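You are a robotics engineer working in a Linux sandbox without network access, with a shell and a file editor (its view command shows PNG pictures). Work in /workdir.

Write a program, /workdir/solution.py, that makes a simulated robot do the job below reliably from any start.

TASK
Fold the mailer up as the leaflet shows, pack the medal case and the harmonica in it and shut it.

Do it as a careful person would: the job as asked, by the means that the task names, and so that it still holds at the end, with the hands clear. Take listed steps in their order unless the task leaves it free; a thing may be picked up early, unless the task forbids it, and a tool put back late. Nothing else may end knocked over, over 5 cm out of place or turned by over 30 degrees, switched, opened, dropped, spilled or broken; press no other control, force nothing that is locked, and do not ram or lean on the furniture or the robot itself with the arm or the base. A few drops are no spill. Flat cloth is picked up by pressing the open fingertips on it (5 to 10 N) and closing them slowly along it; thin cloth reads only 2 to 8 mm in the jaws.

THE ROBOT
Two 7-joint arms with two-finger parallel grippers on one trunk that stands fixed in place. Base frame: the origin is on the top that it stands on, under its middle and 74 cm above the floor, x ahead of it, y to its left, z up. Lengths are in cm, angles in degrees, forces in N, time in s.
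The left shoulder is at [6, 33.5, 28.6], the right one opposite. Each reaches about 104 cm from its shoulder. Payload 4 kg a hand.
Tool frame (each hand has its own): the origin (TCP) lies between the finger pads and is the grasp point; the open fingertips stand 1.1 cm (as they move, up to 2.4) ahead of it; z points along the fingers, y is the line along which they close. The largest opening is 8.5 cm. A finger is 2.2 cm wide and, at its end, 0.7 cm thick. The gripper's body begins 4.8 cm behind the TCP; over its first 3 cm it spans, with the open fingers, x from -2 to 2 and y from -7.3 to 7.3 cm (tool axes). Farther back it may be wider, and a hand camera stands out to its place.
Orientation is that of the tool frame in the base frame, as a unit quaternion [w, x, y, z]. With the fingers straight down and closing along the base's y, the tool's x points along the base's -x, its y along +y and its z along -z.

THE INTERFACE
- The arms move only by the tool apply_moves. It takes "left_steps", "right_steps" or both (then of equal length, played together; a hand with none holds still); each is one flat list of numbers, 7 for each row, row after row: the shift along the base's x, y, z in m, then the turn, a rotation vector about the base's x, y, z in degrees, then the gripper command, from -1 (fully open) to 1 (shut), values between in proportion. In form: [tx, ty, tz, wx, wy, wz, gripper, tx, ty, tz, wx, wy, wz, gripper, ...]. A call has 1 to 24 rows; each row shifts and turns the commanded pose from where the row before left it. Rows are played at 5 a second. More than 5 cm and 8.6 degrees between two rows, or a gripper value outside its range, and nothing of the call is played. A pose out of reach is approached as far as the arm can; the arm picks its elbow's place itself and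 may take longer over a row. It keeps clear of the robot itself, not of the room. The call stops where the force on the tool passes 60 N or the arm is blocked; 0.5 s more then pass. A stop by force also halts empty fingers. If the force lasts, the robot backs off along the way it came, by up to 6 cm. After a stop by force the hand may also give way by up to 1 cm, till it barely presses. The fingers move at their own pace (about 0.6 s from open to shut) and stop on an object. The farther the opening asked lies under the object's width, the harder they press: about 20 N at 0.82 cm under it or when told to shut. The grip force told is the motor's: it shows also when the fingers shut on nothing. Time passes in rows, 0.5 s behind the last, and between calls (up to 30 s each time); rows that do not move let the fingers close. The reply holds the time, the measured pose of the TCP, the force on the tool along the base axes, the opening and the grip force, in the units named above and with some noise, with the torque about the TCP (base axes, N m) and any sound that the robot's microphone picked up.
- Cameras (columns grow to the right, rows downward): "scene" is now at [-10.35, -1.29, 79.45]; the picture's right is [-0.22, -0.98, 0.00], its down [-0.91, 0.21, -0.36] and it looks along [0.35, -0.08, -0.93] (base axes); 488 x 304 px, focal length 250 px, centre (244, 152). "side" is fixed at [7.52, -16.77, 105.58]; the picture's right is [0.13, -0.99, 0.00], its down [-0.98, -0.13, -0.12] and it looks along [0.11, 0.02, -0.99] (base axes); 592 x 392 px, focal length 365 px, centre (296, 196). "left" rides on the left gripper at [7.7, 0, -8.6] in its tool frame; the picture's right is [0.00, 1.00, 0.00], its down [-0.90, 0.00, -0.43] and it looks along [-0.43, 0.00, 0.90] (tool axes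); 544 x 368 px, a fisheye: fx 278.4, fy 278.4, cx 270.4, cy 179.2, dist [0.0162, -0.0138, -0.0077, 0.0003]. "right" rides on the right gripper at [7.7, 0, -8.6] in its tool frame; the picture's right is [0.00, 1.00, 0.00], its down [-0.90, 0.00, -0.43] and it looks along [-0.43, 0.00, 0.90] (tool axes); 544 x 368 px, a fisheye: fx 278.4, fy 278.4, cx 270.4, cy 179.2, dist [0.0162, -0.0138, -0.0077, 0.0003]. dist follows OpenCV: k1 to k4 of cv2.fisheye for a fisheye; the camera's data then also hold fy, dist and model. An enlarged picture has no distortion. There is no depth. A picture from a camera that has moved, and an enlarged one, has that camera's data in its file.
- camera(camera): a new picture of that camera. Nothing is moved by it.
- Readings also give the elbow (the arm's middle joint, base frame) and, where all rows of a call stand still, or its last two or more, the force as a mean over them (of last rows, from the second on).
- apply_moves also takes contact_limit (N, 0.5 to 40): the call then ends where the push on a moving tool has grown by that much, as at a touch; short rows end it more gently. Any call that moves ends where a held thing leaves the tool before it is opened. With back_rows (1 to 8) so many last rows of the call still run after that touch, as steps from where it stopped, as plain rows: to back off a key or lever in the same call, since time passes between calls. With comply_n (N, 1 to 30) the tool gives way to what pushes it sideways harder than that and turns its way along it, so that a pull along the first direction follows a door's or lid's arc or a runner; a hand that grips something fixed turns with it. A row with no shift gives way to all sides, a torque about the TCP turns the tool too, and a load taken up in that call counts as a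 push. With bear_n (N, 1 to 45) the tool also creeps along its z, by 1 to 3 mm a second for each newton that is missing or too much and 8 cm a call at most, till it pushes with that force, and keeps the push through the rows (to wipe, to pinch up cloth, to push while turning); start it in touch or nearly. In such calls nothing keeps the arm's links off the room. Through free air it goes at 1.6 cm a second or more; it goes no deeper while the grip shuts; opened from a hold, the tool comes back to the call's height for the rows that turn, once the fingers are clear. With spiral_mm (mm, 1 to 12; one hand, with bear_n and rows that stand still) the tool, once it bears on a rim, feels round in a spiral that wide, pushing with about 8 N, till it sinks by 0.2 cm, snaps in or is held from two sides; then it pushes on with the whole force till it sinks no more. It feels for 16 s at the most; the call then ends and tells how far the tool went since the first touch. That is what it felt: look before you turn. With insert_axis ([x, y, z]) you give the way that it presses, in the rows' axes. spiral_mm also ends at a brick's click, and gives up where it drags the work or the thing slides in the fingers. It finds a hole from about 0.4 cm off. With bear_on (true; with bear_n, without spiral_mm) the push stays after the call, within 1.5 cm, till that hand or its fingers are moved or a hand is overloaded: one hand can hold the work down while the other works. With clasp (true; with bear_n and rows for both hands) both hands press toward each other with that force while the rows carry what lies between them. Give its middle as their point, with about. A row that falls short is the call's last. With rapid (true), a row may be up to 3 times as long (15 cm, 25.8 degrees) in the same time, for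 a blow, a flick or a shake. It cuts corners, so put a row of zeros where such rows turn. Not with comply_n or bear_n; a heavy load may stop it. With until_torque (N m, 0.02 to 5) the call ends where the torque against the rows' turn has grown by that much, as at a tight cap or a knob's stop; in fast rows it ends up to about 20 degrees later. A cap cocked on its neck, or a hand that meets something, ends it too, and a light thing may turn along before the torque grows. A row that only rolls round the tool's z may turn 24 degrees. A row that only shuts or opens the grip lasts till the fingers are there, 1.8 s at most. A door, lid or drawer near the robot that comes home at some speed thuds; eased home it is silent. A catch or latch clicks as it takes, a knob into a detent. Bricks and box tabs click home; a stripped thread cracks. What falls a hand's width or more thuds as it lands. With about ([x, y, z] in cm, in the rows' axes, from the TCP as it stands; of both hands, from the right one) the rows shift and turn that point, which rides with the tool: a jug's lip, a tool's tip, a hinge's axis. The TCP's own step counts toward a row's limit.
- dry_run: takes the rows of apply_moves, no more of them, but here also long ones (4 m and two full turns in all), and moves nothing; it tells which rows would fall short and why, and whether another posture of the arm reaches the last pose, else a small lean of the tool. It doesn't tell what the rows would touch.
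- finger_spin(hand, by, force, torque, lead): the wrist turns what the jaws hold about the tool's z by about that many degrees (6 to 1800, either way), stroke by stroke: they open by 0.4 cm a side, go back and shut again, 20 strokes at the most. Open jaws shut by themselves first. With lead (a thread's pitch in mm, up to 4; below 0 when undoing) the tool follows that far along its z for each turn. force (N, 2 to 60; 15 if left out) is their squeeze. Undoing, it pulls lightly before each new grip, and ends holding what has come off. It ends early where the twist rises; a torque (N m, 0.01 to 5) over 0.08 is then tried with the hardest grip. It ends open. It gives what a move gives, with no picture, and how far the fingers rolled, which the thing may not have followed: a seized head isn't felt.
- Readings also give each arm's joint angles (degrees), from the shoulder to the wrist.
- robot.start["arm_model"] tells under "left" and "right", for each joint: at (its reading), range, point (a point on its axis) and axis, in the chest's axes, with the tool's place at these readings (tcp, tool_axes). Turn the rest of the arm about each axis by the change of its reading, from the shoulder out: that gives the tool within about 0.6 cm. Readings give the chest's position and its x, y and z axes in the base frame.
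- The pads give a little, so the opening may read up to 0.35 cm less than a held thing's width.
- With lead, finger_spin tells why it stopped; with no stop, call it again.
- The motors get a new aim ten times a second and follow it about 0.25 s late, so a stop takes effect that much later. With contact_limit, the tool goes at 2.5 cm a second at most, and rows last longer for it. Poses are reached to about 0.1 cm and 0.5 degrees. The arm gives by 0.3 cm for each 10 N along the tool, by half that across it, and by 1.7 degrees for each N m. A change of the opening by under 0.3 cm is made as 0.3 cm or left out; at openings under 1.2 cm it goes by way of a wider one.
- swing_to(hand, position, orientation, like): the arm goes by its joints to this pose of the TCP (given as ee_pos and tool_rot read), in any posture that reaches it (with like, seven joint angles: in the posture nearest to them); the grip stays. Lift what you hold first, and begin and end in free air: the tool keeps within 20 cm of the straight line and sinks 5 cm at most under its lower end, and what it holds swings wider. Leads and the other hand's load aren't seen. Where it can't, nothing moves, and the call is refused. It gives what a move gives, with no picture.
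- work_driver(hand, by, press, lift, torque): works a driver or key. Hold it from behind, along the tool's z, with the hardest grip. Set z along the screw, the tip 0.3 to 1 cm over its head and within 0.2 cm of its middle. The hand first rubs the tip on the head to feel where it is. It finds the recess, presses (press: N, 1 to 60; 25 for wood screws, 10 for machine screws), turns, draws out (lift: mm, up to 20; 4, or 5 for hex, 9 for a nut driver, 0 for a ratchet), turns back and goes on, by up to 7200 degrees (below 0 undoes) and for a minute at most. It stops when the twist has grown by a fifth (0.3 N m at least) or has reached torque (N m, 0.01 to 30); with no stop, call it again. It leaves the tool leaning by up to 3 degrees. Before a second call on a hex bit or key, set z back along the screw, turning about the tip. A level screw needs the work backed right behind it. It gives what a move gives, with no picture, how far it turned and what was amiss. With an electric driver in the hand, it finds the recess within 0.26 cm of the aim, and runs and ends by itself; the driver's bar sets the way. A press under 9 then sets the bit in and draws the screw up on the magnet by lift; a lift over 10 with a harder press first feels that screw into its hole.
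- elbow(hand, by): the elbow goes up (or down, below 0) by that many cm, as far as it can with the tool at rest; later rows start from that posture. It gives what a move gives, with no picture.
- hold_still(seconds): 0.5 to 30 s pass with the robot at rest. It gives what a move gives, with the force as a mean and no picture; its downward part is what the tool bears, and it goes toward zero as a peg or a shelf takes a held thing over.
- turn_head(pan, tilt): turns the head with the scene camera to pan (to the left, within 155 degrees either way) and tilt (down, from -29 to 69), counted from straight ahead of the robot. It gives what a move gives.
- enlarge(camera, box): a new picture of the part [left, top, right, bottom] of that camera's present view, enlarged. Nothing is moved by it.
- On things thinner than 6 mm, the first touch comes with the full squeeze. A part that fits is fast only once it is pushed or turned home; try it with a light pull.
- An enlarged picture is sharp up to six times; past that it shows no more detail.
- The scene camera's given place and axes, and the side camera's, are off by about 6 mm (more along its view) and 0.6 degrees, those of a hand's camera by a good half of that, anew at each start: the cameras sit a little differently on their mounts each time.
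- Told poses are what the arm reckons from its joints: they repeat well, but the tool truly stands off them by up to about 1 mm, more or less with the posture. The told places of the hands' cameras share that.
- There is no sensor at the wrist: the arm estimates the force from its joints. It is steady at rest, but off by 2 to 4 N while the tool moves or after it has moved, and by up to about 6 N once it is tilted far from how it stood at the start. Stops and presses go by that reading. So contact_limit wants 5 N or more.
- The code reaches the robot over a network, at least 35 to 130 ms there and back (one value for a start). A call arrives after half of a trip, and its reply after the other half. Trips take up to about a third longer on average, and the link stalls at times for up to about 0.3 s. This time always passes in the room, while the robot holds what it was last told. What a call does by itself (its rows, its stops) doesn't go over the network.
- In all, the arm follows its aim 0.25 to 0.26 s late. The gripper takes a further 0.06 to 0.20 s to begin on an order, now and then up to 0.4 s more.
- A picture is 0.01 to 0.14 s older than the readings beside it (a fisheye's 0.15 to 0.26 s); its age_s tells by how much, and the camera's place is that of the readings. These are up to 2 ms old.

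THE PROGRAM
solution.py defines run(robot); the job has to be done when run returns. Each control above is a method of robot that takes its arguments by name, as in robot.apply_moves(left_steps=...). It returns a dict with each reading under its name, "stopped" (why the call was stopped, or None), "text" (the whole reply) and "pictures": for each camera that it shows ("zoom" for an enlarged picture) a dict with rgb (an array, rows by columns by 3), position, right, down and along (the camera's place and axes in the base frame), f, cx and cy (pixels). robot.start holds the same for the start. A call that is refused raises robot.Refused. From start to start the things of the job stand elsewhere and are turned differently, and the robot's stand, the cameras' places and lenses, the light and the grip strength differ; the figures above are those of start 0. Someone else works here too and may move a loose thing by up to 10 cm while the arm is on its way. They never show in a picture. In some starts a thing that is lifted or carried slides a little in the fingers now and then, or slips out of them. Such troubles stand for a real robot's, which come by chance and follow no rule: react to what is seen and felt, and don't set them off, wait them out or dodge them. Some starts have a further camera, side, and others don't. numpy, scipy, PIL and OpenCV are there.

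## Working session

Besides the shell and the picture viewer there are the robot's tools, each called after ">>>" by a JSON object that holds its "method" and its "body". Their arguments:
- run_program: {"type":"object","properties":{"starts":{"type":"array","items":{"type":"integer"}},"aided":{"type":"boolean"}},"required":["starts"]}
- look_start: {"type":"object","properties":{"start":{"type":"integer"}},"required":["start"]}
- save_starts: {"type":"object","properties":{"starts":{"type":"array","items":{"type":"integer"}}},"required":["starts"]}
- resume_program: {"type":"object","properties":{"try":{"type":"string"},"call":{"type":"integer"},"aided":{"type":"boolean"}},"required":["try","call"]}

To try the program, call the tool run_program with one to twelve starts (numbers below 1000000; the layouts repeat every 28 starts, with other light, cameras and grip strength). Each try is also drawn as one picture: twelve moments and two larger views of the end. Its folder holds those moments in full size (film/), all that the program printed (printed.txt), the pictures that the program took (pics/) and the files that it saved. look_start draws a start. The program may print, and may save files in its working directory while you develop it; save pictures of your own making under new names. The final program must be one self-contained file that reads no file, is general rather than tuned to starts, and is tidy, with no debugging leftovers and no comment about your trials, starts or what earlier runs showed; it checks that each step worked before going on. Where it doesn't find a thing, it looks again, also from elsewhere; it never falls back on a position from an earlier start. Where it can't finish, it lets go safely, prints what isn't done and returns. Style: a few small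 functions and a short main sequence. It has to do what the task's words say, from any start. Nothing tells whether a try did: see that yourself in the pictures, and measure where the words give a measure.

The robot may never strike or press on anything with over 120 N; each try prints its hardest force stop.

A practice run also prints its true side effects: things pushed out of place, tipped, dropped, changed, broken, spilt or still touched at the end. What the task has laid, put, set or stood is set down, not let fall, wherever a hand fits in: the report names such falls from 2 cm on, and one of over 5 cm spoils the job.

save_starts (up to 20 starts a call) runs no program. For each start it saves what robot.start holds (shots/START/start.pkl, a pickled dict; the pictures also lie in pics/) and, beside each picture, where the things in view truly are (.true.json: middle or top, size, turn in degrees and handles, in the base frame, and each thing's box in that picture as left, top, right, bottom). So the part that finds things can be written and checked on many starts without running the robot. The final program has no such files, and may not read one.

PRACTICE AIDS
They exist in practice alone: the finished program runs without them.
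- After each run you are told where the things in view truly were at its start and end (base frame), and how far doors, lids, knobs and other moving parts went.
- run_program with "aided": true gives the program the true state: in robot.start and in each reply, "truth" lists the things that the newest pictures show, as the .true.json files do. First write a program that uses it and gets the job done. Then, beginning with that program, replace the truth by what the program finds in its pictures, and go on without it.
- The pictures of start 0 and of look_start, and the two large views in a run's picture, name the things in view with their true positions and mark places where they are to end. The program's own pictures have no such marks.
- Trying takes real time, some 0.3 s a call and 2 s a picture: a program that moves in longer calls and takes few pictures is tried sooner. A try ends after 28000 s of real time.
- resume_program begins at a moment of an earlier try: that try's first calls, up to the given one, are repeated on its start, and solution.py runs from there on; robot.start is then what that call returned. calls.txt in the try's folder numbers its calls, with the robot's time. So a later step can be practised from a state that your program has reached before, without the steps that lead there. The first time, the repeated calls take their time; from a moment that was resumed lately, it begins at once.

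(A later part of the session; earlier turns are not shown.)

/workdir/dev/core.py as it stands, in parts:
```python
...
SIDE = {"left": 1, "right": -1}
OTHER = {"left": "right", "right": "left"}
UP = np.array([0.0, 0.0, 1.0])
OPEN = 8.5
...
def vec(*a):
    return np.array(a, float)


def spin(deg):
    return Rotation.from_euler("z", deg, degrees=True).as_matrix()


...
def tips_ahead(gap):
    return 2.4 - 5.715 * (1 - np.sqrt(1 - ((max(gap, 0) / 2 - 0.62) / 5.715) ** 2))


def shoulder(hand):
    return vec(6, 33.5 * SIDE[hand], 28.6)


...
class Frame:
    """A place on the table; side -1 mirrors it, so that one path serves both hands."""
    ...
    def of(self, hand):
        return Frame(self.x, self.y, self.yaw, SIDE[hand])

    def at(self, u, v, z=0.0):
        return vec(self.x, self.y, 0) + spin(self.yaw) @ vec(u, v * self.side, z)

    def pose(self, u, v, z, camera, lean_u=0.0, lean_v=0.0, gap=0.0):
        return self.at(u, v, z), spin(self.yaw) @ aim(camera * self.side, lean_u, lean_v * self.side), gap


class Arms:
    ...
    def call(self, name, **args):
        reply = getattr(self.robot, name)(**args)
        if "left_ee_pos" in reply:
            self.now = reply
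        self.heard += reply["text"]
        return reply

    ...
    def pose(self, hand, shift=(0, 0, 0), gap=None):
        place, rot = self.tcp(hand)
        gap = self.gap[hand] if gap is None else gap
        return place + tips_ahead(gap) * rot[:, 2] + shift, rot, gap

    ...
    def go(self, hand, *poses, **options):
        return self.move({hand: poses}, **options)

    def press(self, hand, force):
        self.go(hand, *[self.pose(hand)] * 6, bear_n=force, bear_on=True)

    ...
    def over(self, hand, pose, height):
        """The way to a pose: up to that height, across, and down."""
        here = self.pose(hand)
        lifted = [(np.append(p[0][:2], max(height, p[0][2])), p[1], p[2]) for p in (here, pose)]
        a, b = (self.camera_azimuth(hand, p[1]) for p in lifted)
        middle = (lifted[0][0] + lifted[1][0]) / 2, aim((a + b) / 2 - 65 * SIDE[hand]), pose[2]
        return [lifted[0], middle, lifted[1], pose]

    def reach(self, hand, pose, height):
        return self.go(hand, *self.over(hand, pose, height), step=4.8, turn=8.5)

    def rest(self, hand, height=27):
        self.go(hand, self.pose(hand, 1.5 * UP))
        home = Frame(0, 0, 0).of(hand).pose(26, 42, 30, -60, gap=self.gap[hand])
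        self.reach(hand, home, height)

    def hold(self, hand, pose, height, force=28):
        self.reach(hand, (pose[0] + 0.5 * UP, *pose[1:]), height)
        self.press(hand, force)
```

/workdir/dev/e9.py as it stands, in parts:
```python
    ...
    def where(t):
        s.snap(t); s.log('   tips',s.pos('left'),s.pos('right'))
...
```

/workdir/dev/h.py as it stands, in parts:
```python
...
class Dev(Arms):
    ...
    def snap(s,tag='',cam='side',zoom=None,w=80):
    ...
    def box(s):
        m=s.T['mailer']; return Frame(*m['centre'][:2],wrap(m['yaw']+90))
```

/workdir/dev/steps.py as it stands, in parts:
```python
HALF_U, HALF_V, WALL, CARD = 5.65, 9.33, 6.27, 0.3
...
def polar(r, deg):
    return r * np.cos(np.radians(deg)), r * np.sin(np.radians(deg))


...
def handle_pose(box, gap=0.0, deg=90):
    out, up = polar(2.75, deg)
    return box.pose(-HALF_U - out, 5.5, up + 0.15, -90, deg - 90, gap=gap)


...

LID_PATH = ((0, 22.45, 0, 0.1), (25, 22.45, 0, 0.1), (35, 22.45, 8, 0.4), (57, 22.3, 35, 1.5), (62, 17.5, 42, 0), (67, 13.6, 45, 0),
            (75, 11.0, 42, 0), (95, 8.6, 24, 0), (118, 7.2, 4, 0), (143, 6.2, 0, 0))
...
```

```bash
cd /workdir; dev/lg
```

```text
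#1 t=52 r[15.3, 8.1, 2.9] F[0, 0, 2] g0.3 j4,6,7=[111, 37, -130]
#2 SNAP moved ([21.9, 4.0, 0.2], 12.0, 0) FW=90
#3 t=54 r[16.6, 8.5, 2.5] F[-1, 4, 2] g0.3 j4,6,7=[91, 68, -113]
#4 SNAP 120 ([22.0, 4.1, 0.2], 12.0, 0) FW=120
#5 t=56 r[17.1, 8.5, 2.1] F[0, 0, 4] g0.3 j4,6,7=[78, 83, -111]
#6 SNAP 135 ([21.9, 4.0, 0.2], 12.0, 0) FW=135
#7 t=57 r[17.4, 8.6, 2.0] F[0, -2, 7] g0.3 j4,6,7=[71, 91, -111]
#8 SNAP 142 ([22.0, 4.1, 0.2], 12.0, 1) FW=140 LFE=-6 RFE=-6
#9 t=58 r[17.6, 8.7, 1.9] F[0, 0, 11] g0.3 j4,6,7=[66, 96, -112]
#10 SNAP 148 ([22.0, 4.2, 0.3], 12.0, 1) FW=145 LFE=-15 RFE=-15
#11 t=61 r[14.7, 8.1, 2.9] F[2, 1, 6] g0.3 j4,6,7=[116, 29, -141]
#12 SNAP 80 ([21.9, 4.1, 0.2], 12.0, 0) FW=80 LFE=-4 RFE=-4
#13 t=63 r[14.7, 8.1, 2.8] F[1, 1, 2] g4.0 j4,6,7=[116, 28, -141]
#14 SNAP open ([21.9, 4.1, 0.2], 12.0, 0) FW=78 LFE=-4 RFE=-4
#15 t=64 r[14.6, 8.1, 8.8] F[0, 1, 0] g4.0 j4,6,7=[113, 38, -144]
#16 t=67 r[26.1, -15.1, 0.7] F[0, 1, 0] g6.0 j4,6,7=[140, 12, -79]
#17 t=69 r[26.1, -15.1, 0.2] F[-2, 0, 31] g6.3 j4,6,7=[140, 11, -78]
#18 SNAP held ([21.9, 4.1, 0.2], 12.0, 0) FW=78 LFE=-4 RFE=-4
#19 t=73 l[52.3, 9.4, -1.5] F[1, -1, 1] g0.0 j4,6,7=[90, 40, -46]
#20 t=76 l[47.9, 8.5, 11.1] F[2, 0, 2] g0.0 j4,6,7=[90, 57, -46]
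#21 SNAP 30 ([21.7, 4.1, 0.2], 12.0, 0) BW=20 FW=78 D=13 RFE=-4 TF=4
#22 t=78 l[39.7, 6.7, 17.0] F[4, 1, 1] g0.0 j4,6,7=[74, 90, -39]
#23 SNAP 57 ([21.7, 4.1, 0.2], 12.0, 0) BW=46 FW=78 D=15 RFE=-4 TF=5
#24 t=80 l[33.8, 5.4, 11.9] F[4, -1, 1] g0.0 j4,6,7=[81, 85, -36]
#25 SNAP 67 ([21.7, 4.1, 0.2], 12.0, 0) BW=29 FW=78 D=62 RFE=-4
#26 t=82 l[30.4, 4.7, 9.7] F[4, 1, 2] g0.0 j4,6,7=[93, 71, -38]
#27 SNAP 80 ([21.7, 4.1, 0.2], 12.0, 0) BW=40 FW=78 D=75 RFE=-4
#28 t=84 l[28.0, 4.3, 8.3] F[2, 1, 3] g0.0 j4,6,7=[106, 55, -45]
#29 SNAP 95 ([21.7, 4.1, 0.2], 12.0, 0) BW=44 FW=78 D=98 RFE=-4
#30 t=86 l[25.5, 3.7, 6.4] F[2, 0, 3] g0.0 j4,6,7=[120, 34, -67]
#31 SNAP 118 ([21.7, 4.1, 0.2], 12.0, 0) BW=43 FW=78 D=123 RFE=-4
#32 t=88 l[24.3, 3.5, 4.8] F[3, 1, 4] g0.0 j4,6,7=[123, 29, -72]
#33 SNAP 135 ([21.7, 4.1, 0.2], 12.0, 0) BW=43 FW=78 D=135 RFE=-4
#34 t=90 l[23.9, 3.4, 4.2] F[0, 1, 10] g0.0 j4,6,7=[124, 27, -75]
#35 SNAP 143 ([21.7, 4.1, 0.2], 12.0, 0) BW=48 FW=67 LDW=-6 D=138 RFE=-4 RDW=-6
#36 t=95 l[41.6, 7.2, 22.8] F[0, 0, 0] g0.0 j4,6,7=[61, 103, -40]
#37 SNAP released ([21.7, 4.1, 0.2], 12.0, 0) BW=22 FW=67 D=78 RFE=-4
```

```bash
cd /workdir; cat runs/026*/calls.txt | sed -n '34,40p'; cat > dev/t.py <<'E'
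def lid_pose(f,deg,r,lag=0,lean=0,v=0):
    out,up=polar(r,deg)
    return f.pose(HALF_U+out+1.1,v,up-lag,0,lean)
def run(robot):
    s=Dev(robot); s.gap['right']=6
    f=Frame(21.9,4.1,12)
    s.reach('left',lid_pose(f,0,24.2,1.8),12)
    s.go('left',lid_pose(f,0,22.5,1.8),*[lid_pose(f,a,22.5,1.8) for a in range(3,31,3)],step=1.5,go_on=True); s.snap('30')
    for a0,a1 in ((30,60),(60,90),(90,105),(105,120)):
        s.go('left',*[lid_pose(f,a,22.5,1.8) for a in np.linspace(a0,a1,8)[1:]],step=1.5,go_on=True); s.snap(f'{a1}')
    for a,r in ((122,16),(122,12),(122,7.5),(135,7),(143,6.5)):
        s.go('left',lid_pose(f,a,r),step=1.5,go_on=True); s.snap(f'{a,r}')
    s.go('left',lid_pose(f,120,7.5),lid_pose(f,100,8,0,20),lid_pose(f,80,10,0,35),lid_pose(f,65,14,0,45),lid_pose(f,55,24,0,30),step=2,go_on=True); s.snap('released')
E
dev/mk steps t
```

```text
34 63.6 s apply_moves
35 66.8 s apply_moves
36 69.0 s apply_moves
37 69.1 s camera
38 73.1 s apply_moves
39 75.9 s apply_moves
40 75.9 s camera
```

>>> {"method": "resume_program", "body": {"try": "026_start19", "call": 37, "aided": true}}

```text
start 19: the program ran to its end; ended at 97 s after 23 calls; force stops 0; side effects: kb box right inner is still touched; picture: runs/027_start19/film.png
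truly, at the start (base frame, cm): mailer middle [20.2, -0.4, 0.2], turned 63.0 degrees; medal case middle [16.4, -39.7, 1.0], turned -122.0 degrees; mailer inside top [19.9, -0.2, 0.3], turned 63.0 degrees; harmonica middle [28.0, 41.8, 1.0], turned 156.0 degrees; mailer right front ear middle [33.2, 5.8, 0.2], turned to -0.0 degrees (shut 90.0, open 0.0); mailer right inner wall middle [29.1, 16.8, 0.2], turned to 0.0 degrees (shut 90.0, open 0.0); mailer right wall top middle [27.5, 13.8, 0.2], turned to 0.0 degrees (shut 90.0, open 0.0); mailer right outer wall middle [25.9, 10.7, 0.2], turned to -0.0 degrees (shut 90.0, open 0.0); mailer front wall middle [28.0, -4.4, 0.2], turned to 0.0 degrees (shut 90.0, open 0.0); mailer right back ear middle [17.8, 13.8, 0.2], turned to 0.0 degrees (shut 90.0, open 0.0); fan vane middle [-1.5, -78.7, 3.0], turned -90.0 degrees; fan vane middle [-1.5, -66.3, 3.0], turned 90.0 degrees; mailer back wall middle [12.4, 3.6, 0.2], turned to -0.0 degrees (shut 90.0, open 0.0); mailer right lid wing middle [9.5, 16.9, 0.2], turned to 0.0 degrees (shut 90.0, open 0.0)
truly, at the end (base frame, cm): mailer middle [21.7, 4.1, 0.2], turned -78.0 degrees; medal case middle [16.4, -39.7, 1.0], turned -122.0 degrees; mailer inside top [22.1, 4.1, 0.3], turned -78.0 degrees; harmonica middle [28.0, 41.8, 1.0], turned 156.0 degrees; mailer right inner wall middle [25.8, -14.9, 0.1], turned to 0.6 degrees (shut 90.0, open 0.0); mailer right wall top middle [25.1, -11.6, 0.1], turned to -0.5 degrees (shut 90.0, open 0.0); mailer right outer wall middle [24.4, -8.2, 0.2], turned to -0.0 degrees (shut 90.0, open 0.0); mailer right back ear middle [30.7, -5.8, 3.0], turned to -0.9 degrees (shut 90.0, open 0.0); mailer right front ear middle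 [17.8, -8.5, 3.1], turned to -4.3 degrees (shut 90.0, open 0.0); mailer tuck flap middle [32.1, 6.3, 19.5], turned to 1.1 degrees (shut 90.0, open 0.0); mailer right lid wing middle [32.7, -4.3, 11.5], turned to 0.1 degrees (shut 90.0, open 0.0); mailer lid middle [30.5, 6.0, 11.4], turned to 8.5 degrees (shut 90.0, open 0.0); mailer left lid wing middle [28.3, 16.2, 11.5], turned to 0.3 degrees (shut 90.0, open 0.0); mailer front wall middle [15.6, 2.7, 3.2], turned to 78.3 degrees (shut 90.0, open 0.0); mailer back wall middle [28.3, 5.5, 3.1], turned to 69.6 degrees (shut 90.0, open 0.0); mailer left back ear middle [25.9, 16.7, 3.0], turned to -0.9 degrees (shut 90.0, open 0.0)
truly, parts that move: mailer right front ear turns from 90 (shut) to 0 (open) degrees: -0 at the start, -15.2 to -0 on the way, -4.3 at the end; mailer right inner wall turns from 90 (shut) to 0 (open) degrees: 0 at the start, 0 to 0.6 on the way, 0.6 at the end; mailer right wall top turns from 90 (shut) to 0 (open) degrees: 0 at the start, -0.6 to 0.2 on the way, -0.5 at the end; mailer right outer wall turns from 90 (shut) to 0 (open) degrees: -0 at the start, -0.1 to 0.3 on the way, -0 at the end; mailer front wall turns from 90 (shut) to 0 (open) degrees: 0 at the start, 0 to 145 on the way, 78.3 at the end; mailer right back ear turns from 90 (shut) to 0 (open) degrees: 0 at the start, -3.7 to 0.2 on the way, -0.9 at the end; mailer back wall turns from 90 (shut) to 0 (open) degrees: -0 at the start, -0 to 139 on the way, 69.6 at the end; mailer right lid wing turns from 90 (shut) to 0 (open) degrees: 0 at the start, 0 to 0.1 on the way, 0.1 at the end
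```

```bash
cd /workdir; dev/lg
```

```text
#1 t=73 l[52.2, 10.5, -1.8] F[2, 0, 1] g0.0 j4,6,7=[92, 39, -45]
#2 t=76 l[47.7, 9.6, 9.6] F[5, 1, 2] g0.0 j4,6,7=[96, 50, -47]
#3 SNAP 30 ([21.7, 4.1, 0.2], 12.0, 0) BW=17 FW=78 D=15 RFE=-4 TF=5
#4 t=80 l[39.5, 7.9, 17.8] F[3, 0, 2] g0.0 j4,6,7=[100, 58, -54]
#5 SNAP 60 ([21.7, 4.1, 0.2], 12.0, 0) BW=43 FW=78 D=22 RFE=-4 TF=5
#6 t=83 l[28.5, 5.5, 20.8] F[2, 1, 0] g0.0 j4,6,7=[108, 60, -67]
#7 SNAP 90 ([21.7, 4.1, 0.2], 12.0, 0) BW=76 FW=78 D=19 RFE=-4 TF=4
#8 t=85 l[22.8, 4.4, 20.0] F[3, 2, 0] g0.0 j4,6,7=[113, 58, -76]
#9 SNAP 105 ([21.7, 4.1, 0.2], 12.0, 0) BW=93 FW=78 D=18 RFE=-4 TF=4
#10 t=87 l[17.5, 3.2, 17.8] F[4, 0, 0] g0.0 j4,6,7=[117, 53, -86]
#11 SNAP 120 ([21.7, 4.1, 0.2], 12.0, 0) BW=110 FW=78 LFE=-4 D=17 RFE=-4 TF=3
#12 t=88 l[20.3, 3.8, 13.6] F[1, -1, 2] g0.0 j4,6,7=[120, 45, -84]
#13 SNAP (122, 16) ([21.7, 4.1, 0.2], 12.0, 0) BW=113 FW=78 LFE=-4 D=15 RFE=-4
#14 t=90 l[22.3, 4.2, 10.3] F[2, -1, 4] g0.0 j4,6,7=[122, 39, -82]
#15 SNAP (122, 12) ([21.7, 4.1, 0.2], 12.0, 0) BW=116 FW=78 D=13 RFE=-4
#16 t=91 l[24.7, 4.7, 6.5] F[2, -1, 3] g0.0 j4,6,7=[124, 32, -81]
#17 SNAP (122, 7.5) ([21.7, 4.1, 0.2], 12.0, 0) BW=120 FW=78 D=10 RFE=-4
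#18 t=92 l[23.7, 4.6, 5.1] F[1, 0, 3] g0.0 j4,6,7=[125, 29, -83]
#19 SNAP (135, 7) ([21.7, 4.1, 0.2], 12.0, 0) BW=134 FW=78 D=10 RFE=-4
#20 t=93 l[23.5, 4.5, 4.5] F[2, 0, 13] g0.0 j4,6,7=[126, 27, -84]
#21 SNAP (143, 6.5) ([21.7, 4.1, 0.2], 12.0, 0) BW=139 FW=78 LBE=-4 D=10 RBE=-4 RFE=-4
#22 t=97 l[42.0, 8.5, 19.7] F[2, 0, 1] g0.0 j4,6,7=[71, 91, -44]
#23 SNAP released ([21.7, 4.1, 0.2], 12.0, 0) BW=70 FW=78 D=8 RFE=-4
```

```bash
cd /workdir
cat > dev/t.py <<'E'
def run(robot):
    s=Dev(robot); b=Frame(20.2,-0.4,153)
    for i,(x,y) in enumerate(((22,-8),(14,4),(24,8))):
        s.reach('right',Frame(0,0,0).pose(x,y,17,0,gap=OPEN),25); s.snap('v',cam='right')
E
dev/mk steps t
```

```text
(no output)
```

>>> {"method": "resume_program", "body": {"try": "024_start19", "call": 4, "aided": true}}

```text
start 19: the program ran to its end; ended at 23 s after 6 calls; force stops 0; side effects: none; picture: runs/028_start19/film.png
truly, at the start (base frame, cm): mailer middle [20.2, -0.4, 0.2], turned 63.0 degrees; medal case middle [16.4, -39.7, 1.0], turned -122.0 degrees; mailer inside top [19.9, -0.2, 0.3], turned 63.0 degrees; harmonica middle [28.0, 41.8, 1.0], turned 156.0 degrees; mailer right front ear middle [33.2, 5.8, 0.2], turned to -0.0 degrees (shut 90.0, open 0.0); mailer right inner wall middle [29.1, 16.8, 0.2], turned to 0.0 degrees (shut 90.0, open 0.0); mailer right wall top middle [27.5, 13.8, 0.2], turned to 0.0 degrees (shut 90.0, open 0.0); mailer right outer wall middle [25.9, 10.7, 0.2], turned to -0.0 degrees (shut 90.0, open 0.0); mailer front wall middle [28.0, -4.4, 0.2], turned to 0.0 degrees (shut 90.0, open 0.0); mailer right back ear middle [17.8, 13.8, 0.2], turned to 0.0 degrees (shut 90.0, open 0.0); fan vane middle [-1.5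, -78.7, 3.0], turned -90.0 degrees; fan vane middle [-1.5, -66.3, 3.0], turned 90.0 degrees; mailer back wall middle [12.4, 3.6, 0.2], turned to -0.0 degrees (shut 90.0, open 0.0); mailer right lid wing middle [9.5, 16.9, 0.2], turned to 0.0 degrees (shut 90.0, open 0.0)
truly, at the end (base frame, cm): mailer middle [20.2, -0.4, 0.2], turned 63.0 degrees; medal case middle [16.4, -39.7, 1.0], turned -122.0 degrees; mailer inside top [19.9, -0.2, 0.3], turned 63.0 degrees; harmonica middle [28.0, 41.8, 1.0], turned 156.0 degrees; mailer right outer wall middle [25.9, 10.7, 0.2], turned to -0.0 degrees (shut 90.0, open 0.0); mailer right wall top middle [27.5, 13.8, 0.2], turned to 0.0 degrees (shut 90.0, open 0.0); mailer right back ear middle [17.8, 13.8, 0.2], turned to 0.0 degrees (shut 90.0, open 0.0); mailer right front ear middle [33.2, 5.8, 0.2], turned to -0.0 degrees (shut 90.0, open 0.0); mailer right inner wall middle [29.1, 16.8, 0.2], turned to 0.0 degrees (shut 90.0, open 0.0); mailer back wall middle [12.4, 3.6, 0.2], turned to -0.0 degrees (shut 90.0, open 0.0); mailer front wall middle [28.0, -4.4, 0.2], turned to 0.0 degrees (shut 90.0, open 0.0); mailer right lid wing middle [9.5, 16.9, 0.2], turned to 0.0 degrees (shut 90.0, open 0.0); mailer lid middle [4.7, 7.5, 0.2], turned to -0.0 degrees (shut 90.0, open 0.0); mailer left outer wall middle [14.5, -11.6, 0.2], turned to -0.0 degrees (shut 90.0, open 0.0); mailer left back ear middle [7.3, -6.7, 0.2], turned to 0.0 degrees (shut 90.0, open 0.0); mailer left front ear middle [22.7, -14.6, 0.2], turned to -0.0 degrees (shut 90.0, open 0.0)
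truly, parts that move: mailer right front ear turns from 90 (shut) to 0 (open) degrees: -0 at the start, -0 to -0 on the way, -0 at the end; mailer right inner wall turns from 90 (shut) to 0 (open) degrees: 0 at the start, 0 to 0 on the way, 0 at the end; mailer right wall top turns from 90 (shut) to 0 (open) degrees: 0 at the start, 0 to 0 on the way, 0 at the end; mailer right outer wall turns from 90 (shut) to 0 (open) degrees: -0 at the start, -0 to -0 on the way, -0 at the end; mailer front wall turns from 90 (shut) to 0 (open) degrees: 0 at the start, 0 to 0 on the way, 0 at the end; mailer right back ear turns from 90 (shut) to 0 (open) degrees: 0 at the start, 0 to 0 on the way, 0 at the end; mailer back wall turns from 90 (shut) to 0 (open) degrees: -0 at the start, -0 to -0 on the way, -0 at the end; mailer right lid wing turns from 90 (shut) to 0 (open) degrees: 0 at the start, 0 to 0 on the way, 0 at the end
```

```bash
cd /workdir; cat > dev/cam.py <<'E'
import numpy as np,cv2
def project(p,X):
    d=np.asarray(X,float)-p['position']; x,y,z=d@np.array(p['right']),d@np.array(p['down']),d@np.array(p['along'])
    if p.get('model')=='fisheye' or p.get('dist') is not None and len(p['dist'])==4:
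        r=np.hypot(x,y)+1e-9; t=np.arctan2(r,z); k=p['dist']; td=t*(1+k[0]*t**2+k[1]*t**4+k[2]*t**6+k[3]*t**8)
        return np.stack([p['cx']+p['f']*td*x/r,p['cy']+p.get('fy',p['f'])*td*y/r],-1)
    return np.stack([p['cx']+p['f']*x/z,p['cy']+p['f']*y/z],-1)
def rect(p,x,y,yaw,S=14,u=(-15,31),v=(-25,25),z=.3):
    V,U=np.meshgrid(np.arange(v[1],v[0],-1/S),np.arange(u[1],u[0],-1/S)); c,s=np.cos(np.radians(yaw)),np.sin(np.radians(yaw))
    q=project(p,np.dstack([x+c*U-s*V,y+s*U+c*V,0*U+z])).astype('f')
    return cv2.remap(np.ascontiguousarray(p['rgb'][:,:,::-1]),q[...,0],q[...,1],cv2.INTER_CUBIC)
E
python3 - <<'E'
import sys,pickle,glob; sys.path.insert(0,'dev')
from cam import *
rec=pickle.load(open(sorted(glob.glob('runs/*/rec.pkl'))[-1],'rb'))
print({k:v for k,v in rec[0]['pics']['right'].items() if k!='rgb'})
ims=[]
for r in rec[:2]:
    im=rect(r['pics']['right'],20.2,-.4,153,S=16)
    for u in range(-10,31,5): cv2.line(im,(0,(31-u)*16),(12,(31-u)*16),(0,0,255)); cv2.putText(im,str(u),(14,(31-u)*16+4),0,.4,(0,0,255))
    for v in range(-20,21,5): cv2.line(im,((25-v)*16,0),((25-v)*16,12),(0,0,255)); cv2.putText(im,str(v),((25-v)*16-6,24),0,.4,(0,0,255))
    ims.append(im)
cv2.imwrite('v/a.png',np.hstack(ims))
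E
```

```text
{'position': array([29.62, -8.17, 26.66]), 'right': array([-0.003 , -1.    ,  0.0039]), 'down': array([-0.9032,  0.0044,  0.4294]), 'along': array([-0.4294, -0.0022, -0.9032]), 'f': 278.4, 'cx': 270.4, 'cy': 179.2, 'fy': 278.4, 'dist': array([ 0.0162, -0.0138, -0.0077,  0.0003]), 'model': 'fisheye', 'age_s': 0.241}
```

View /workdir/v/a.png

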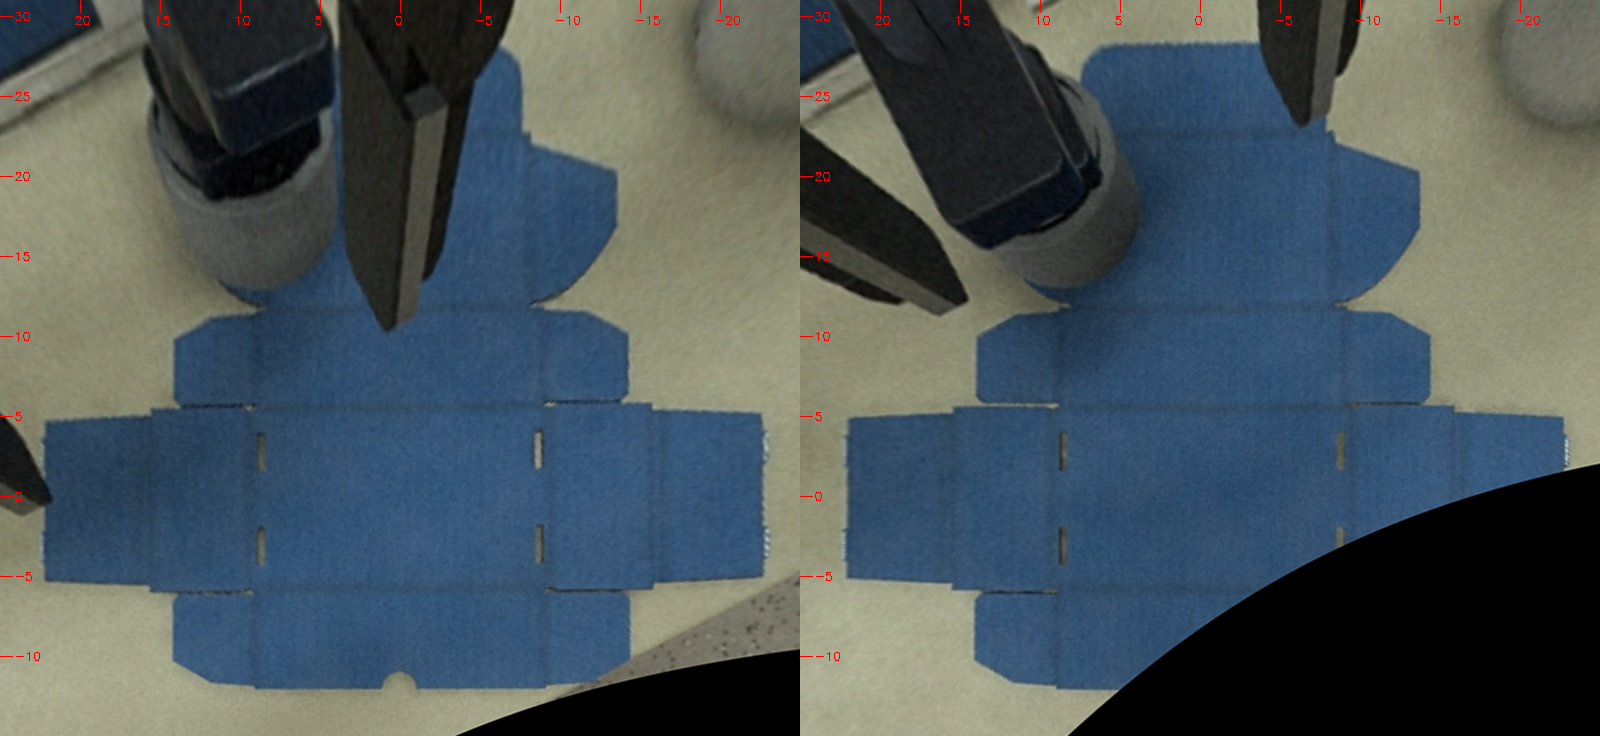

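```bash
cd /workdir
cat > dev/t.py <<'E'
def run(robot):
    s=Dev(robot); s.gap['right']=0; s.quiet=True
    f=Frame(19.8,1.6,15,1); h='right'
    for t in (1,15,15,30,30,60):
        s.go(h,*[handle_pose(f,0,a) for a in (100,120,135,141)],step=1,turn=6)
        for k in range(-(-t//30)): s.call('hold_still',seconds=min(t,30))
        s.snap('held',cam='right')
        s.go(h,*[handle_pose(f,0,a) for a in (130,110,90,82)],*[handle_pose(f,4,82)]*4,step=1,turn=6); s.snap(f'open {t}',cam='right')
        s.go(h,*[handle_pose(f,0,82)]*4,step=1,turn=6)
E
dev/mk steps t
```

```text
(no output)
```

>>> {"method": "resume_program", "body": {"try": "024_start19", "call": 19, "aided": true}}

```text
start 19: the program ran to its end; ended at 254 s after 37 calls; force stops 0; side effects: kb box front is still touched; picture: runs/029_start19/film.png
truly, at the start (base frame, cm): mailer middle [20.2, -0.4, 0.2], turned 63.0 degrees; medal case middle [16.4, -39.7, 1.0], turned -122.0 degrees; mailer inside top [19.9, -0.2, 0.3], turned 63.0 degrees; harmonica middle [28.0, 41.8, 1.0], turned 156.0 degrees; mailer right front ear middle [33.2, 5.8, 0.2], turned to -0.0 degrees (shut 90.0, open 0.0); mailer right inner wall middle [29.1, 16.8, 0.2], turned to 0.0 degrees (shut 90.0, open 0.0); mailer right wall top middle [27.5, 13.8, 0.2], turned to 0.0 degrees (shut 90.0, open 0.0); mailer right outer wall middle [25.9, 10.7, 0.2], turned to -0.0 degrees (shut 90.0, open 0.0); mailer front wall middle [28.0, -4.4, 0.2], turned to 0.0 degrees (shut 90.0, open 0.0); mailer right back ear middle [17.8, 13.8, 0.2], turned to 0.0 degrees (shut 90.0, open 0.0); fan vane middle [-1.5, -78.7, 3.0], turned -90.0 degrees; fan vane middle [-1.5, -66.3, 3.0], turned 90.0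 degrees; mailer back wall middle [12.4, 3.6, 0.2], turned to -0.0 degrees (shut 90.0, open 0.0); mailer right lid wing middle [9.5, 16.9, 0.2], turned to 0.0 degrees (shut 90.0, open 0.0)
truly, at the end (base frame, cm): mailer middle [19.8, 1.6, 0.2], turned -75.0 degrees; medal case middle [16.4, -39.7, 1.0], turned -122.0 degrees; mailer inside top [20.2, 1.7, 0.3], turned -75.0 degrees; harmonica middle [28.0, 41.8, 1.0], turned 156.0 degrees; mailer front wall middle [13.9, 0.1, 3.3], turned to 81.7 degrees (shut 90.0, open 0.0); mailer left front ear middle [10.9, 11.2, 3.2], turned to -1.1 degrees (shut 90.0, open 0.0); mailer left outer wall middle [16.6, 13.7, 0.2], turned to 0.1 degrees (shut 90.0, open 0.0); mailer left wall top middle [15.7, 17.1, 0.2], turned to -0.0 degrees (shut 90.0, open 0.0); mailer left inner wall middle [14.8, 20.4, 0.2], turned to -0.0 degrees (shut 90.0, open 0.0); mailer back wall middle [28.3, 3.9, 0.2], turned to 0.0 degrees (shut 90.0, open 0.0); mailer left back ear middle [25.2, 14.9, 0.2], turned to 0.3 degrees (shut 90.0, open 0.0); mailer right front ear middle [16.8, -11.1, 3.2], turned to -1.1 degrees (shut 90.0, open 0.0); mailer right outer wall middle [23.0, -10.5, 0.2], turned to 0.0 degrees (shut 90.0, open 0.0); mailer right wall top middle [23.8, -13.8, 0.2], turned to 0.0 degrees (shut 90.0, open 0.0); mailer right back ear middle [31.1, -7.3, 0.2], turned to 0.1 degrees (shut 90.0, open 0.0); mailer left lid wing middle [34.0, 16.2, 0.2], turned to 0.3 degrees (shut 90.0, open 0.0)
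truly, parts that move: mailer right front ear turns from 90 (shut) to 0 (open) degrees: -0 at the start, -8.6 to -0 on the way, -1.1 at the end; mailer right inner wall turns from 90 (shut) to 0 (open) degrees: 0 at the start, 0 to 0 on the way, 0 at the end; mailer right wall top turns from 90 (shut) to 0 (open) degrees: 0 at the start, 0 to 0 on the way, 0 at the end; mailer right outer wall turns from 90 (shut) to 0 (open) degrees: -0 at the start, -0 to 0.1 on the way, 0 at the end; mailer front wall turns from 90 (shut) to 0 (open) degrees: 0 at the start, 0 to 140.6 on the way, 81.7 at the end; mailer right back ear turns from 90 (shut) to 0 (open) degrees: 0 at the start, 0 to 0.2 on the way, 0.1 at the end; mailer back wall turns from 90 (shut) to 0 (open) degrees: -0 at the start, -0 to 1.4 on the way, 0 at the end; mailer right lid wing turns from 90 (shut) to 0 (open) degrees: 0 at the start, 0 to 0 on the way, 0 at the end
```

```bash
cd /workdir; dev/lg
```

```text
#3 SNAP held ([19.8, 1.7, 0.2], 15.0, 0) FW=140 LFE=-8 RFE=-8
#5 SNAP open 1 ([19.8, 1.7, 0.2], 15.0, 0) FW=76
#9 SNAP held ([19.8, 1.7, 0.2], 15.0, 0) FW=140 LFE=-8 RFE=-8
#11 SNAP open 15 ([19.8, 1.6, 0.2], 15.0, 0) FW=83
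#15 SNAP held ([19.8, 1.7, 0.2], 15.0, 0) FW=140 LFE=-7 RFE=-7
#17 SNAP open 15 ([19.8, 1.6, 0.2], 15.0, 0) FW=83
#21 SNAP held ([20.0, 1.6, 0.2], 15.0, 0) FW=140 LFE=-8 RFE=-8
#23 SNAP open 30 ([19.8, 1.5, 0.2], 15.0, 0) FW=83
#27 SNAP held ([19.8, 1.6, 0.2], 16.0, 0) FW=141 LFE=-9 RFE=-9
#29 SNAP open 30 ([19.9, 1.6, 0.2], 14.0, 0) FW=84
#34 SNAP held ([19.9, 1.6, 0.2], 15.0, 0) FW=140 LFE=-8 RFE=-8
#36 SNAP open 60 ([19.7, 1.6, 0.2], 15.0, 0) FW=83
```

```bash
cd /workdir
cat > dev/model.py <<'E'


def mirrored(half):
    return [*half, *[(u, -v) for u, v in half[::-1]]]


def blank():
    """Each panel's parent, crease (a point on it and the way that the panel lies from it) and outline, all laid flat."""
    panels = {
        "floor": (None, (0, 0), (1, 0), mirrored([(-5.65, 9.33), (5.65, 9.33)])),
        "front": ("floor", (-5.65, 0), (-1, 0), mirrored([(-11.92, 9), (-5.65, 9)])),
        "back": ("floor", (5.65, 0), (1, 0), mirrored([(5.65, 9), (11.93, 9)])),
        "lid": ("back", (11.93, 0), (1, 0), mirrored([(11.93, 8.3), (22.89, 8.3)])),
        "tuck": ("lid", (22.89, 0), (1, 0), mirrored([(22.89, 7.7), (26.8, 7.5), (27.95, 6.95), (28.5, 5.7)])),
    }
    ear = [(6, 9), (6, 14.1), (10.2, 14.1), (11.6, 11.7), (11.6, 9)]
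    sides = {
        "front ear": ("front", 9, [(-u, v) for u, v in ear]),
        "back ear": ("back", 9, ear),
        "outer": ("floor", 9.33, [(-5.65, 9.33), (-5.65, 15.63), (5.65, 15.63), (5.65, 9.33)]),
        "top": ("outer", 15.63, [(-5.5, 15.63), (-5.5, 16.31), (5.5, 16.31), (5.5, 15.63)]),
        "inner": ("top", 16.31, [(-5.35, 16.31), (-4.95, 22.3), (4.95, 22.3), (5.35, 16.31)]),
        "wing": ("lid", 8.2, [(12, 8.2), (12.7, 10.1), (14.2, 11.8), (16.8, 13.45), (20.2, 13.45), (22.1, 8.2)]),
    }
    for side, sign in SIDE.items():
        for name, (parent, crease, outline) in sides.items():
            parent = parent if parent in panels else f"{side} {parent}"
            panels[f"{side} {name}"] = parent, (0, sign * crease), (0, sign), [(u, sign * v) for u, v in outline]
    return panels


PANELS = blank()


def folded(box, angles):
    """The corners of every panel in the base frame, with the creases at these angles."""
    placed, corners = {None: (spin(box.yaw), box.at(0, 0, 0.15))}, {}
    for name, (parent, point, way, outline) in PANELS.items():
        turn = Rotation.from_rotvec(angles.get(name, 0) * vec(way[1], -way[0], 0), degrees=True).as_matrix()
        rot, place = placed[parent]
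        placed[name] = rot @ turn, place + rot @ (vec(*point, 0) - turn @ vec(*point, 0))
        corners[name] = np.array(outline) @ placed[name][0][:, :2].T + placed[name][1]
    return corners
E
cat > dev/geo.py <<'E'
"""offline clearance checks"""
import numpy as np
exec(open('/workdir/dev/core.py').read()); exec(open('/workdir/dev/model.py').read())
def _box(x0,x1,y0,y1,z0,z1,d=.45):
    g=np.stack(np.meshgrid(*[np.linspace(a,b,max(2,int(abs(b-a)/d)+1)) for a,b in((x0,x1),(y0,y1),(z0,z1))],indexing='ij'),-1)
    m=np.ones(g.shape[:3],bool); m[1:-1,1:-1,1:-1]=False; return g[m]
def _cyl(r,z0,z1):
    a,z=np.meshgrid(np.linspace(0,6.283,40),np.arange(z0,z1,.6)); return np.stack([r*np.cos(a),r*np.sin(a),z],-1).reshape(-1,3)
_c={}
def hand(gap):
    gap=round(gap,1)
    if gap in _c: return _c[gap]
    t=tips_ahead(gap); h=gap/2; P={}
    fin=[_box(-1.1,1.1,h,h+.7,t-3.7,t,.35),_box(-1.1,1.1,h+.7,h+1.25,t-3.7,t-.9,.35)]
    link=[]
    for z in np.arange(t-3.7,-10,-.4):
        yo=np.interp(-z,[3.7-t,4.6-t,6.3,7.5,10],[h+1.6,h+3,6.3+1.1*gap/8.5,6.3+1.1*gap/8.5,3.75]); yi=np.interp(-z,[3.7-t,4.8],[h,min(h,1)]) if z>-4.8 else 0
        link.append(_box(-2,2,yi,yo,z,z+.01))
    m=lambda L:np.vstack(L+[p*[1,-1,1] for p in L])
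    P=dict(finger=m(fin),link=m(link),base=np.vstack([_cyl(3.75,-15,-8),_cyl(4.6,-31,-15)]),block=_box(-5.6,-3,-2.2,2.2,-12,-8),cam=np.vstack([_box(3,9.7,-2.2,2.2,-12,-8.3),_box(3,7.3,-4.6,4.6,-17.8,-15)]))
    _c[gap]={k:v-[0,0,t] for k,v in P.items()}; return _c[gap]
def pts(pose): return {k:pose[0]+v@pose[1].T for k,v in hand(pose[2]).items()}
def dist(P,poly):
    n=np.cross(poly[1]-poly[0],poly[2]-poly[1]); n/=np.linalg.norm(n); h=(P-poly[0])@n
    inside=np.ones(len(P),bool); best=np.full(len(P),1e9)
    for a,b in zip(poly,np.roll(poly,-1,0)):
        e=b-a; inside&=(P-a)@np.cross(n,e)>=0; t=np.clip((P-a)@e/(e@e),0,1); best=np.minimum(best,np.linalg.norm(P-a-t[:,None]*e,axis=1))
    return np.where(inside,abs(h),best).min()-.15
def near(pose,C,lim=.7,skip=()):
    out=[]
    for k,P in pts(pose).items():
        if P[:,2].min()<lim-.5 and k!='finger': out.append(f'{k}/table {P[:,2].min():.1f}')
        d=np.hypot(P[:,0],P[:,1]).min()-5.5
        if d<lim+.5: out.append(f'{k}/POST {d:.1f}')
        for n,poly in C.items():
            if (k,n) in skip or n in skip: continue
            d=dist(P,poly)
            if d<lim: out.append(f'{k}/{n} {d:.1f}')
    return out
def hands(a,b):
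    from scipy.spatial import cKDTree
    A=np.vstack(list(pts(a).values())); B=np.vstack(list(pts(b).values())); return cKDTree(A).query(B)[0].min()
def j6(h,pose):
    """rough range of joint 6 over elbow swivel, and j4"""
    w=pose[0]-33.3*pose[1][:,2]; s=shoulder(h); d=np.linalg.norm(w-s); a,b=42.08,31.43
    if d>a+b: return 'far'
    e=(w-s)/d; x=(a*a-b*b+d*d)/(2*d); r=np.sqrt(max(a*a-x*x,0)); up=UP-e*e[2]; up/=np.linalg.norm(up)
    f=(w-(s+x*e+r*up))/b; return round(d),round(np.degrees(np.arccos(f@pose[1][:,2])))
E
cat > /tmp/c.py <<'E'
exec(open('/workdir/dev/geo.py').read())
def ear_pose(f,w,phi,z,cam,lu,lv,along=3.2,back=0):
    s,c=np.sin(np.radians(phi)),np.cos(np.radians(phi)); d=1.1*abs(s)+1.25*abs(c)+.15+back
    return f.pose(w*(6-along*s+d*c),9+along*c+d*s,z,cam,lu,lv)
f=Frame(24,-4,-12)
for phi,lu,lv,al in ((0,0,30,2.4),(20,-3,30,2.6),(40,-10,28,3),(60,-17,22,3.2),(80,-20,14,3.2),(100,-20,6,3.2),(125,-20,0,3.2),(150,-20,0,3.2)):
    C=folded(f,{'front':85,'back':88,'lid':9,'left front ear':90,'left back ear':phi})
    p=ear_pose(f,1,phi,2.8,90,lu,lv,al); print(phi,j6('left',p),near(p,C,1.2))
for phi in (0,40,80,120,150):
    C=folded(f,{'front':85,'back':83,'lid':9,'left front ear':phi})
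    p=ear_pose(f,-1,phi,2.8,90,0,0); print(phi,j6('left',p),near(p,C,1.2))
E
python3 /tmp/c.py
```

```text
0 (33, 31) ['finger/left back ear 0.1', 'link/left back ear 0.5', 'link/left wing 0.3', 'base/left wing 0.6', 'block/left wing 0.1']
20 (31, 29) ['finger/left back ear 0.3', 'link/left back ear 0.8', 'link/left wing 0.9', 'base/left wing 0.7', 'block/left wing -0.1']
40 (26, 28) ['finger/left back ear 0.4', 'link/left back ear 1.1', 'link/left wing 1.0', 'base/left wing 0.9', 'block/left wing 0.0']
60 (22, 30) ['finger/left back ear 0.3', 'link/left back ear 1.1', 'link/left wing -0.1']
80 (23, 24) ['finger/left back ear 0.1', 'link/left back ear 0.9', 'link/left wing -0.1']
100 (26, 14) ['finger/left front ear 1.2', 'finger/left back ear 0.1', 'link/lid 0.3', 'link/left front ear 0.5', 'link/left back ear 0.7', 'link/left wing -0.1']
125 (30, 17) ['finger/left front ear 0.9', 'finger/left back ear 0.1', 'link/lid -0.1', 'link/left front ear 0.3', 'link/left back ear 1.0', 'link/left wing -0.1']
150 (31, 17) ['finger/left back ear 0.1', 'link/lid -0.1', 'link/left front ear 0.5', 'link/left wing -0.1']
0 (28, 16) ['finger/left front ear -0.1', 'link/front 1.1', 'link/left front ear 0.3']
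40 (30, 17) ['finger/left front ear -0.1', 'link/left front ear 0.1']
80 (32, 21) ['finger/left front ear -0.0', 'link/front 0.8', 'link/left front ear 0.0']
120 (34, 23) ['finger/left front ear -0.0', 'link/front 1.2', 'link/left front ear 0.1']
150 (35, 24) ['finger/left front ear -0.0', 'link/front 0.9', 'link/left front ear 0.3']
```

```bash
cd /workdir; cat > /tmp/c.py <<'E'
exec(open('/workdir/dev/geo.py').read())
def by_finger(pose, other_toward):
    tip, rot, gap = pose
    return tip + np.sign(rot[:, 1] @ (other_toward - tip)) * gap / 2 * rot[:, 1], rot, gap
def ear_pose(f,w,phi,z,lu,lv,gap,along=3.2,back=0,cam=90):
    s,c=np.sin(np.radians(phi)),np.cos(np.radians(phi)); d=1.1*abs(s)+1.25*max(0,-c)+.15+back
    return by_finger(f.pose(w*(6-along*s+d*c),9+along*c+d*s,z,cam,lu,lv,gap),f.at(-20*w,10))
f=Frame(24,-3,-10)
for phi,lu,lv,al,g in ((0,0,18,4.2,8.5),(20,-3,18,4,8.5),(40,-8,15,3.8,8.5),(60,-12,10,3.6,8.5),(80,-15,5,3.4,7),(100,-15,0,3.3,5.5),(125,-15,0,3.2,4),(150,-15,0,3.2,4)):
    C=folded(f,{'front':85,'back':86,'lid':9,'left front ear':max(90,phi),'left back ear':phi})
    p=ear_pose(f,1,phi,3,lu,lv,g,al); print(phi,j6('left',p),near(p,C,1.2,skip=[('finger','left back ear')]))
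for phi,g in ((0,8.5),(40,8.5),(80,7),(120,4),(150,4)):
    C=folded(f,{'front':85,'back':83,'lid':9,'left front ear':phi})
    p=ear_pose(f,-1,phi,3,-15,0,g); print(phi,j6('left',p),near(p,C,1.2))
E
python3 /tmp/c.py
```

```text
0 (28, 18) ['link/left back ear 1.1', 'link/left wing 0.2', 'base/left wing 0.7', 'block/left wing 1.1']
20 (26, 15) ['link/left back ear 1.0', 'link/left wing 0.0']
40 (23, 13) ['finger/left outer 1.2', 'link/left back ear 0.9', 'link/left wing -0.1']
60 (23, 11) ['finger/left outer 0.6', 'link/front 1.1', 'link/left front ear 1.1', 'link/left back ear 0.7', 'link/left wing 0.4']
80 (25, 11) ['finger/floor 0.8', 'finger/front 0.7', 'finger/left front ear 0.5', 'finger/left outer 0.6', 'link/front -0.1', 'link/left front ear -0.1', 'link/left back ear 0.7', 'link/left wing 1.1']
100 (28, 13) ['finger/floor 1.1', 'finger/front 0.9', 'finger/left front ear -0.1', 'finger/left outer 1.1', 'link/front -0.1', 'link/lid 1.0', 'link/left front ear -0.1', 'link/left back ear 0.6', 'link/left wing 1.0']
125 (30, 14) ['finger/left front ear 0.0', 'link/front -0.1', 'link/lid 0.6', 'link/left front ear -0.1', 'link/left back ear 1.0', 'link/left wing 0.6']
150 (31, 15) ['finger/left front ear 0.9', 'link/front 0.2', 'link/lid 0.1', 'link/left front ear -0.1', 'link/left wing 0.1']
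0 (26, 13) ['finger/left front ear 0.1', 'link/left front ear 0.9']
40 (27, 13) ['finger/left front ear 0.1', 'link/front 0.9', 'link/left front ear 0.3', 'link/left wing 0.9']
80 (28, 14) ['finger/front 1.0', 'finger/left front ear 0.0', 'link/front -0.1', 'link/lid 0.9', 'link/left front ear -0.0', 'link/left wing 0.7']
120 (29, 15) ['finger/left front ear -0.1', 'link/front 0.1', 'link/left front ear -0.1']
150 (30, 16) ['finger/front 1.0', 'finger/left front ear -0.1', 'link/front -0.0', 'link/left front ear -0.1']
```

```bash
cd /workdir; python3 - <<'E'
s=open('dev/steps.py').read()
s=s[:s.index("LID_PATH =")]
s+='''def crease_front_wall(arms, hand, f):
    """Fold the pinched front wall far past upright, so that it stays up when it springs back."""
    arms.go(hand, *[handle_pose(f, 0, a) for a in (105, 120, 135, 145)], step=1, turn=6, go_on=True)
    arms.wait(8)
    arms.go(hand, *[handle_pose(f, 0, a) for a in (135, 120, 105, 86)], step=1, turn=6, go_on=True)
    let_go_of_wall(arms, hand, f)


def let_go_of_wall(arms, hand, f):
    arms.go(hand, *[handle_pose(f, 3.5, 86)] * 3, raised(handle_pose(f, 3.5, 86), 6), go_on=True)


def raised(pose, by):
    return pose[0] + by * UP, *pose[1:]


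def behind_lid(f, deg, r, lag=0.0, lean=0.0):
    out, up = polar(r, deg)
    return f.pose(HALF_U + out + 1.1, 0, up - lag, 0, lean)


def crease_back_wall(arms, hand, box):
    f = box.of(hand)
    arms.hold(OTHER[hand], f.pose(0, -19.5, CARD, -90, gap=6), 9, 30)
    arms.reach(hand, behind_lid(f, 0, 24.2, 1.8), 12)
    arms.go(hand, *[behind_lid(f, a, 22.5, 1.8) for a in range(0, 121, 4)], behind_lid(f, 122, 16), behind_lid(f, 122, 7.5),
            behind_lid(f, 135, 6.6), behind_lid(f, 144, 6), step=1.6, go_on=True)
    arms.snap('over')
    arms.wait(8)
    arms.go(hand, behind_lid(f, 120, 7.5), behind_lid(f, 100, 8, 0, 20), behind_lid(f, 80, 10, 0, 35), behind_lid(f, 65, 14, 0, 30),
            behind_lid(f, 65, 28, 0, 10), step=2, go_on=True)


def hold_flap(arms, hand, box):
    arms.hold(hand, box.of(hand).pose(-1.5, 17.8, CARD, 0, 22, gap=6.5), 12, 35)


def ear_pose(f, end, deg, clear=0.0):
    """A shut finger behind the front (end -1) or back (end 1) ear; at the back the hand leans round the lid's wing."""
    along, across = polar(1, deg)
    off = 1.1 * abs(across) + 1.25 * abs(along) + 0.15 + clear
    reach = np.interp(deg, (0, 60), (3.0, 3.2))
    lean = [np.interp(deg, (0, 40, 60, 80, 100), k) * (end > 0) for k in ((0, -5, -10, -15, -17), (30, 25, 15, 5, 0))]
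    return f.pose(end * (6 - reach * across + off * along), 9 + reach * along + off * across, 3, 90, *lean)


def fold_ears(arms, hand, box):
    f = box.of(hand)
    for end in (1, -1):
        start = ear_pose(f, end, 0, 1.5)
        outside = start[0] + f.at(0, 5) - f.at(0, 0), *start[1:]
        arms.reach(hand, outside, 12)
        arms.go(hand, start, *[ear_pose(f, end, a) for a in range(0, 61, 10)], step=1, turn=5, go_on=True)
        arms.snap('ear60')
        arms.go(hand, *[ear_pose(f, end, a) for a in range(70, 151, 10)], step=1, turn=5, go_on=True)
        arms.snap('ear150')
        arms.wait(8)
        arms.go(hand, *[ear_pose(f, end, a) for a in range(140, 89, -10)], ear_pose(f, 0 * end + end, 90, 6), step=1.5, go_on=True)
        arms.snap('ear')
'''
open('dev/steps.py','w').write(s)
s=open('dev/core.py').read()
s=s.replace('''    def press(self''','''    def wait(self, seconds):
        self.call("hold_still", seconds=seconds)

    def press(self''')
s=s.replace('''        self.go(hand, self.pose(hand, 1.5 * UP))
        home =''','''        self.lift(hand)
        home =''').replace('''    def rest(self''','''    def lift(self, hand):
        self.go(hand, self.pose(hand, 1.5 * UP))

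    def rest(self''')
open('dev/core.py','w').write(s)
E
cat > dev/t.py <<'E'
def run(robot):
    s=Dev(robot); s.gap['right']=0; h='right'
    f=Frame(24,6,10,1)
    s.go(h,handle_pose(f),step=1.5); crease_front_wall(s,h,f); s.snap('front')
    b=s.box(); crease_back_wall(s,'left',b); s.snap('back')
    s.lift('right'); s.go('right',s.pose('right',10*UP)); b=s.box()
    s.go('left',*s.over('left',b.of('left').pose(12,24,24,0,10,gap=6.5),26),step=4.8)
    hold_flap(s,'left',b); s.snap('held')
    fold_ears(s,'right',s.box())
E
dev/mk steps t
```

```text
(no output)
```

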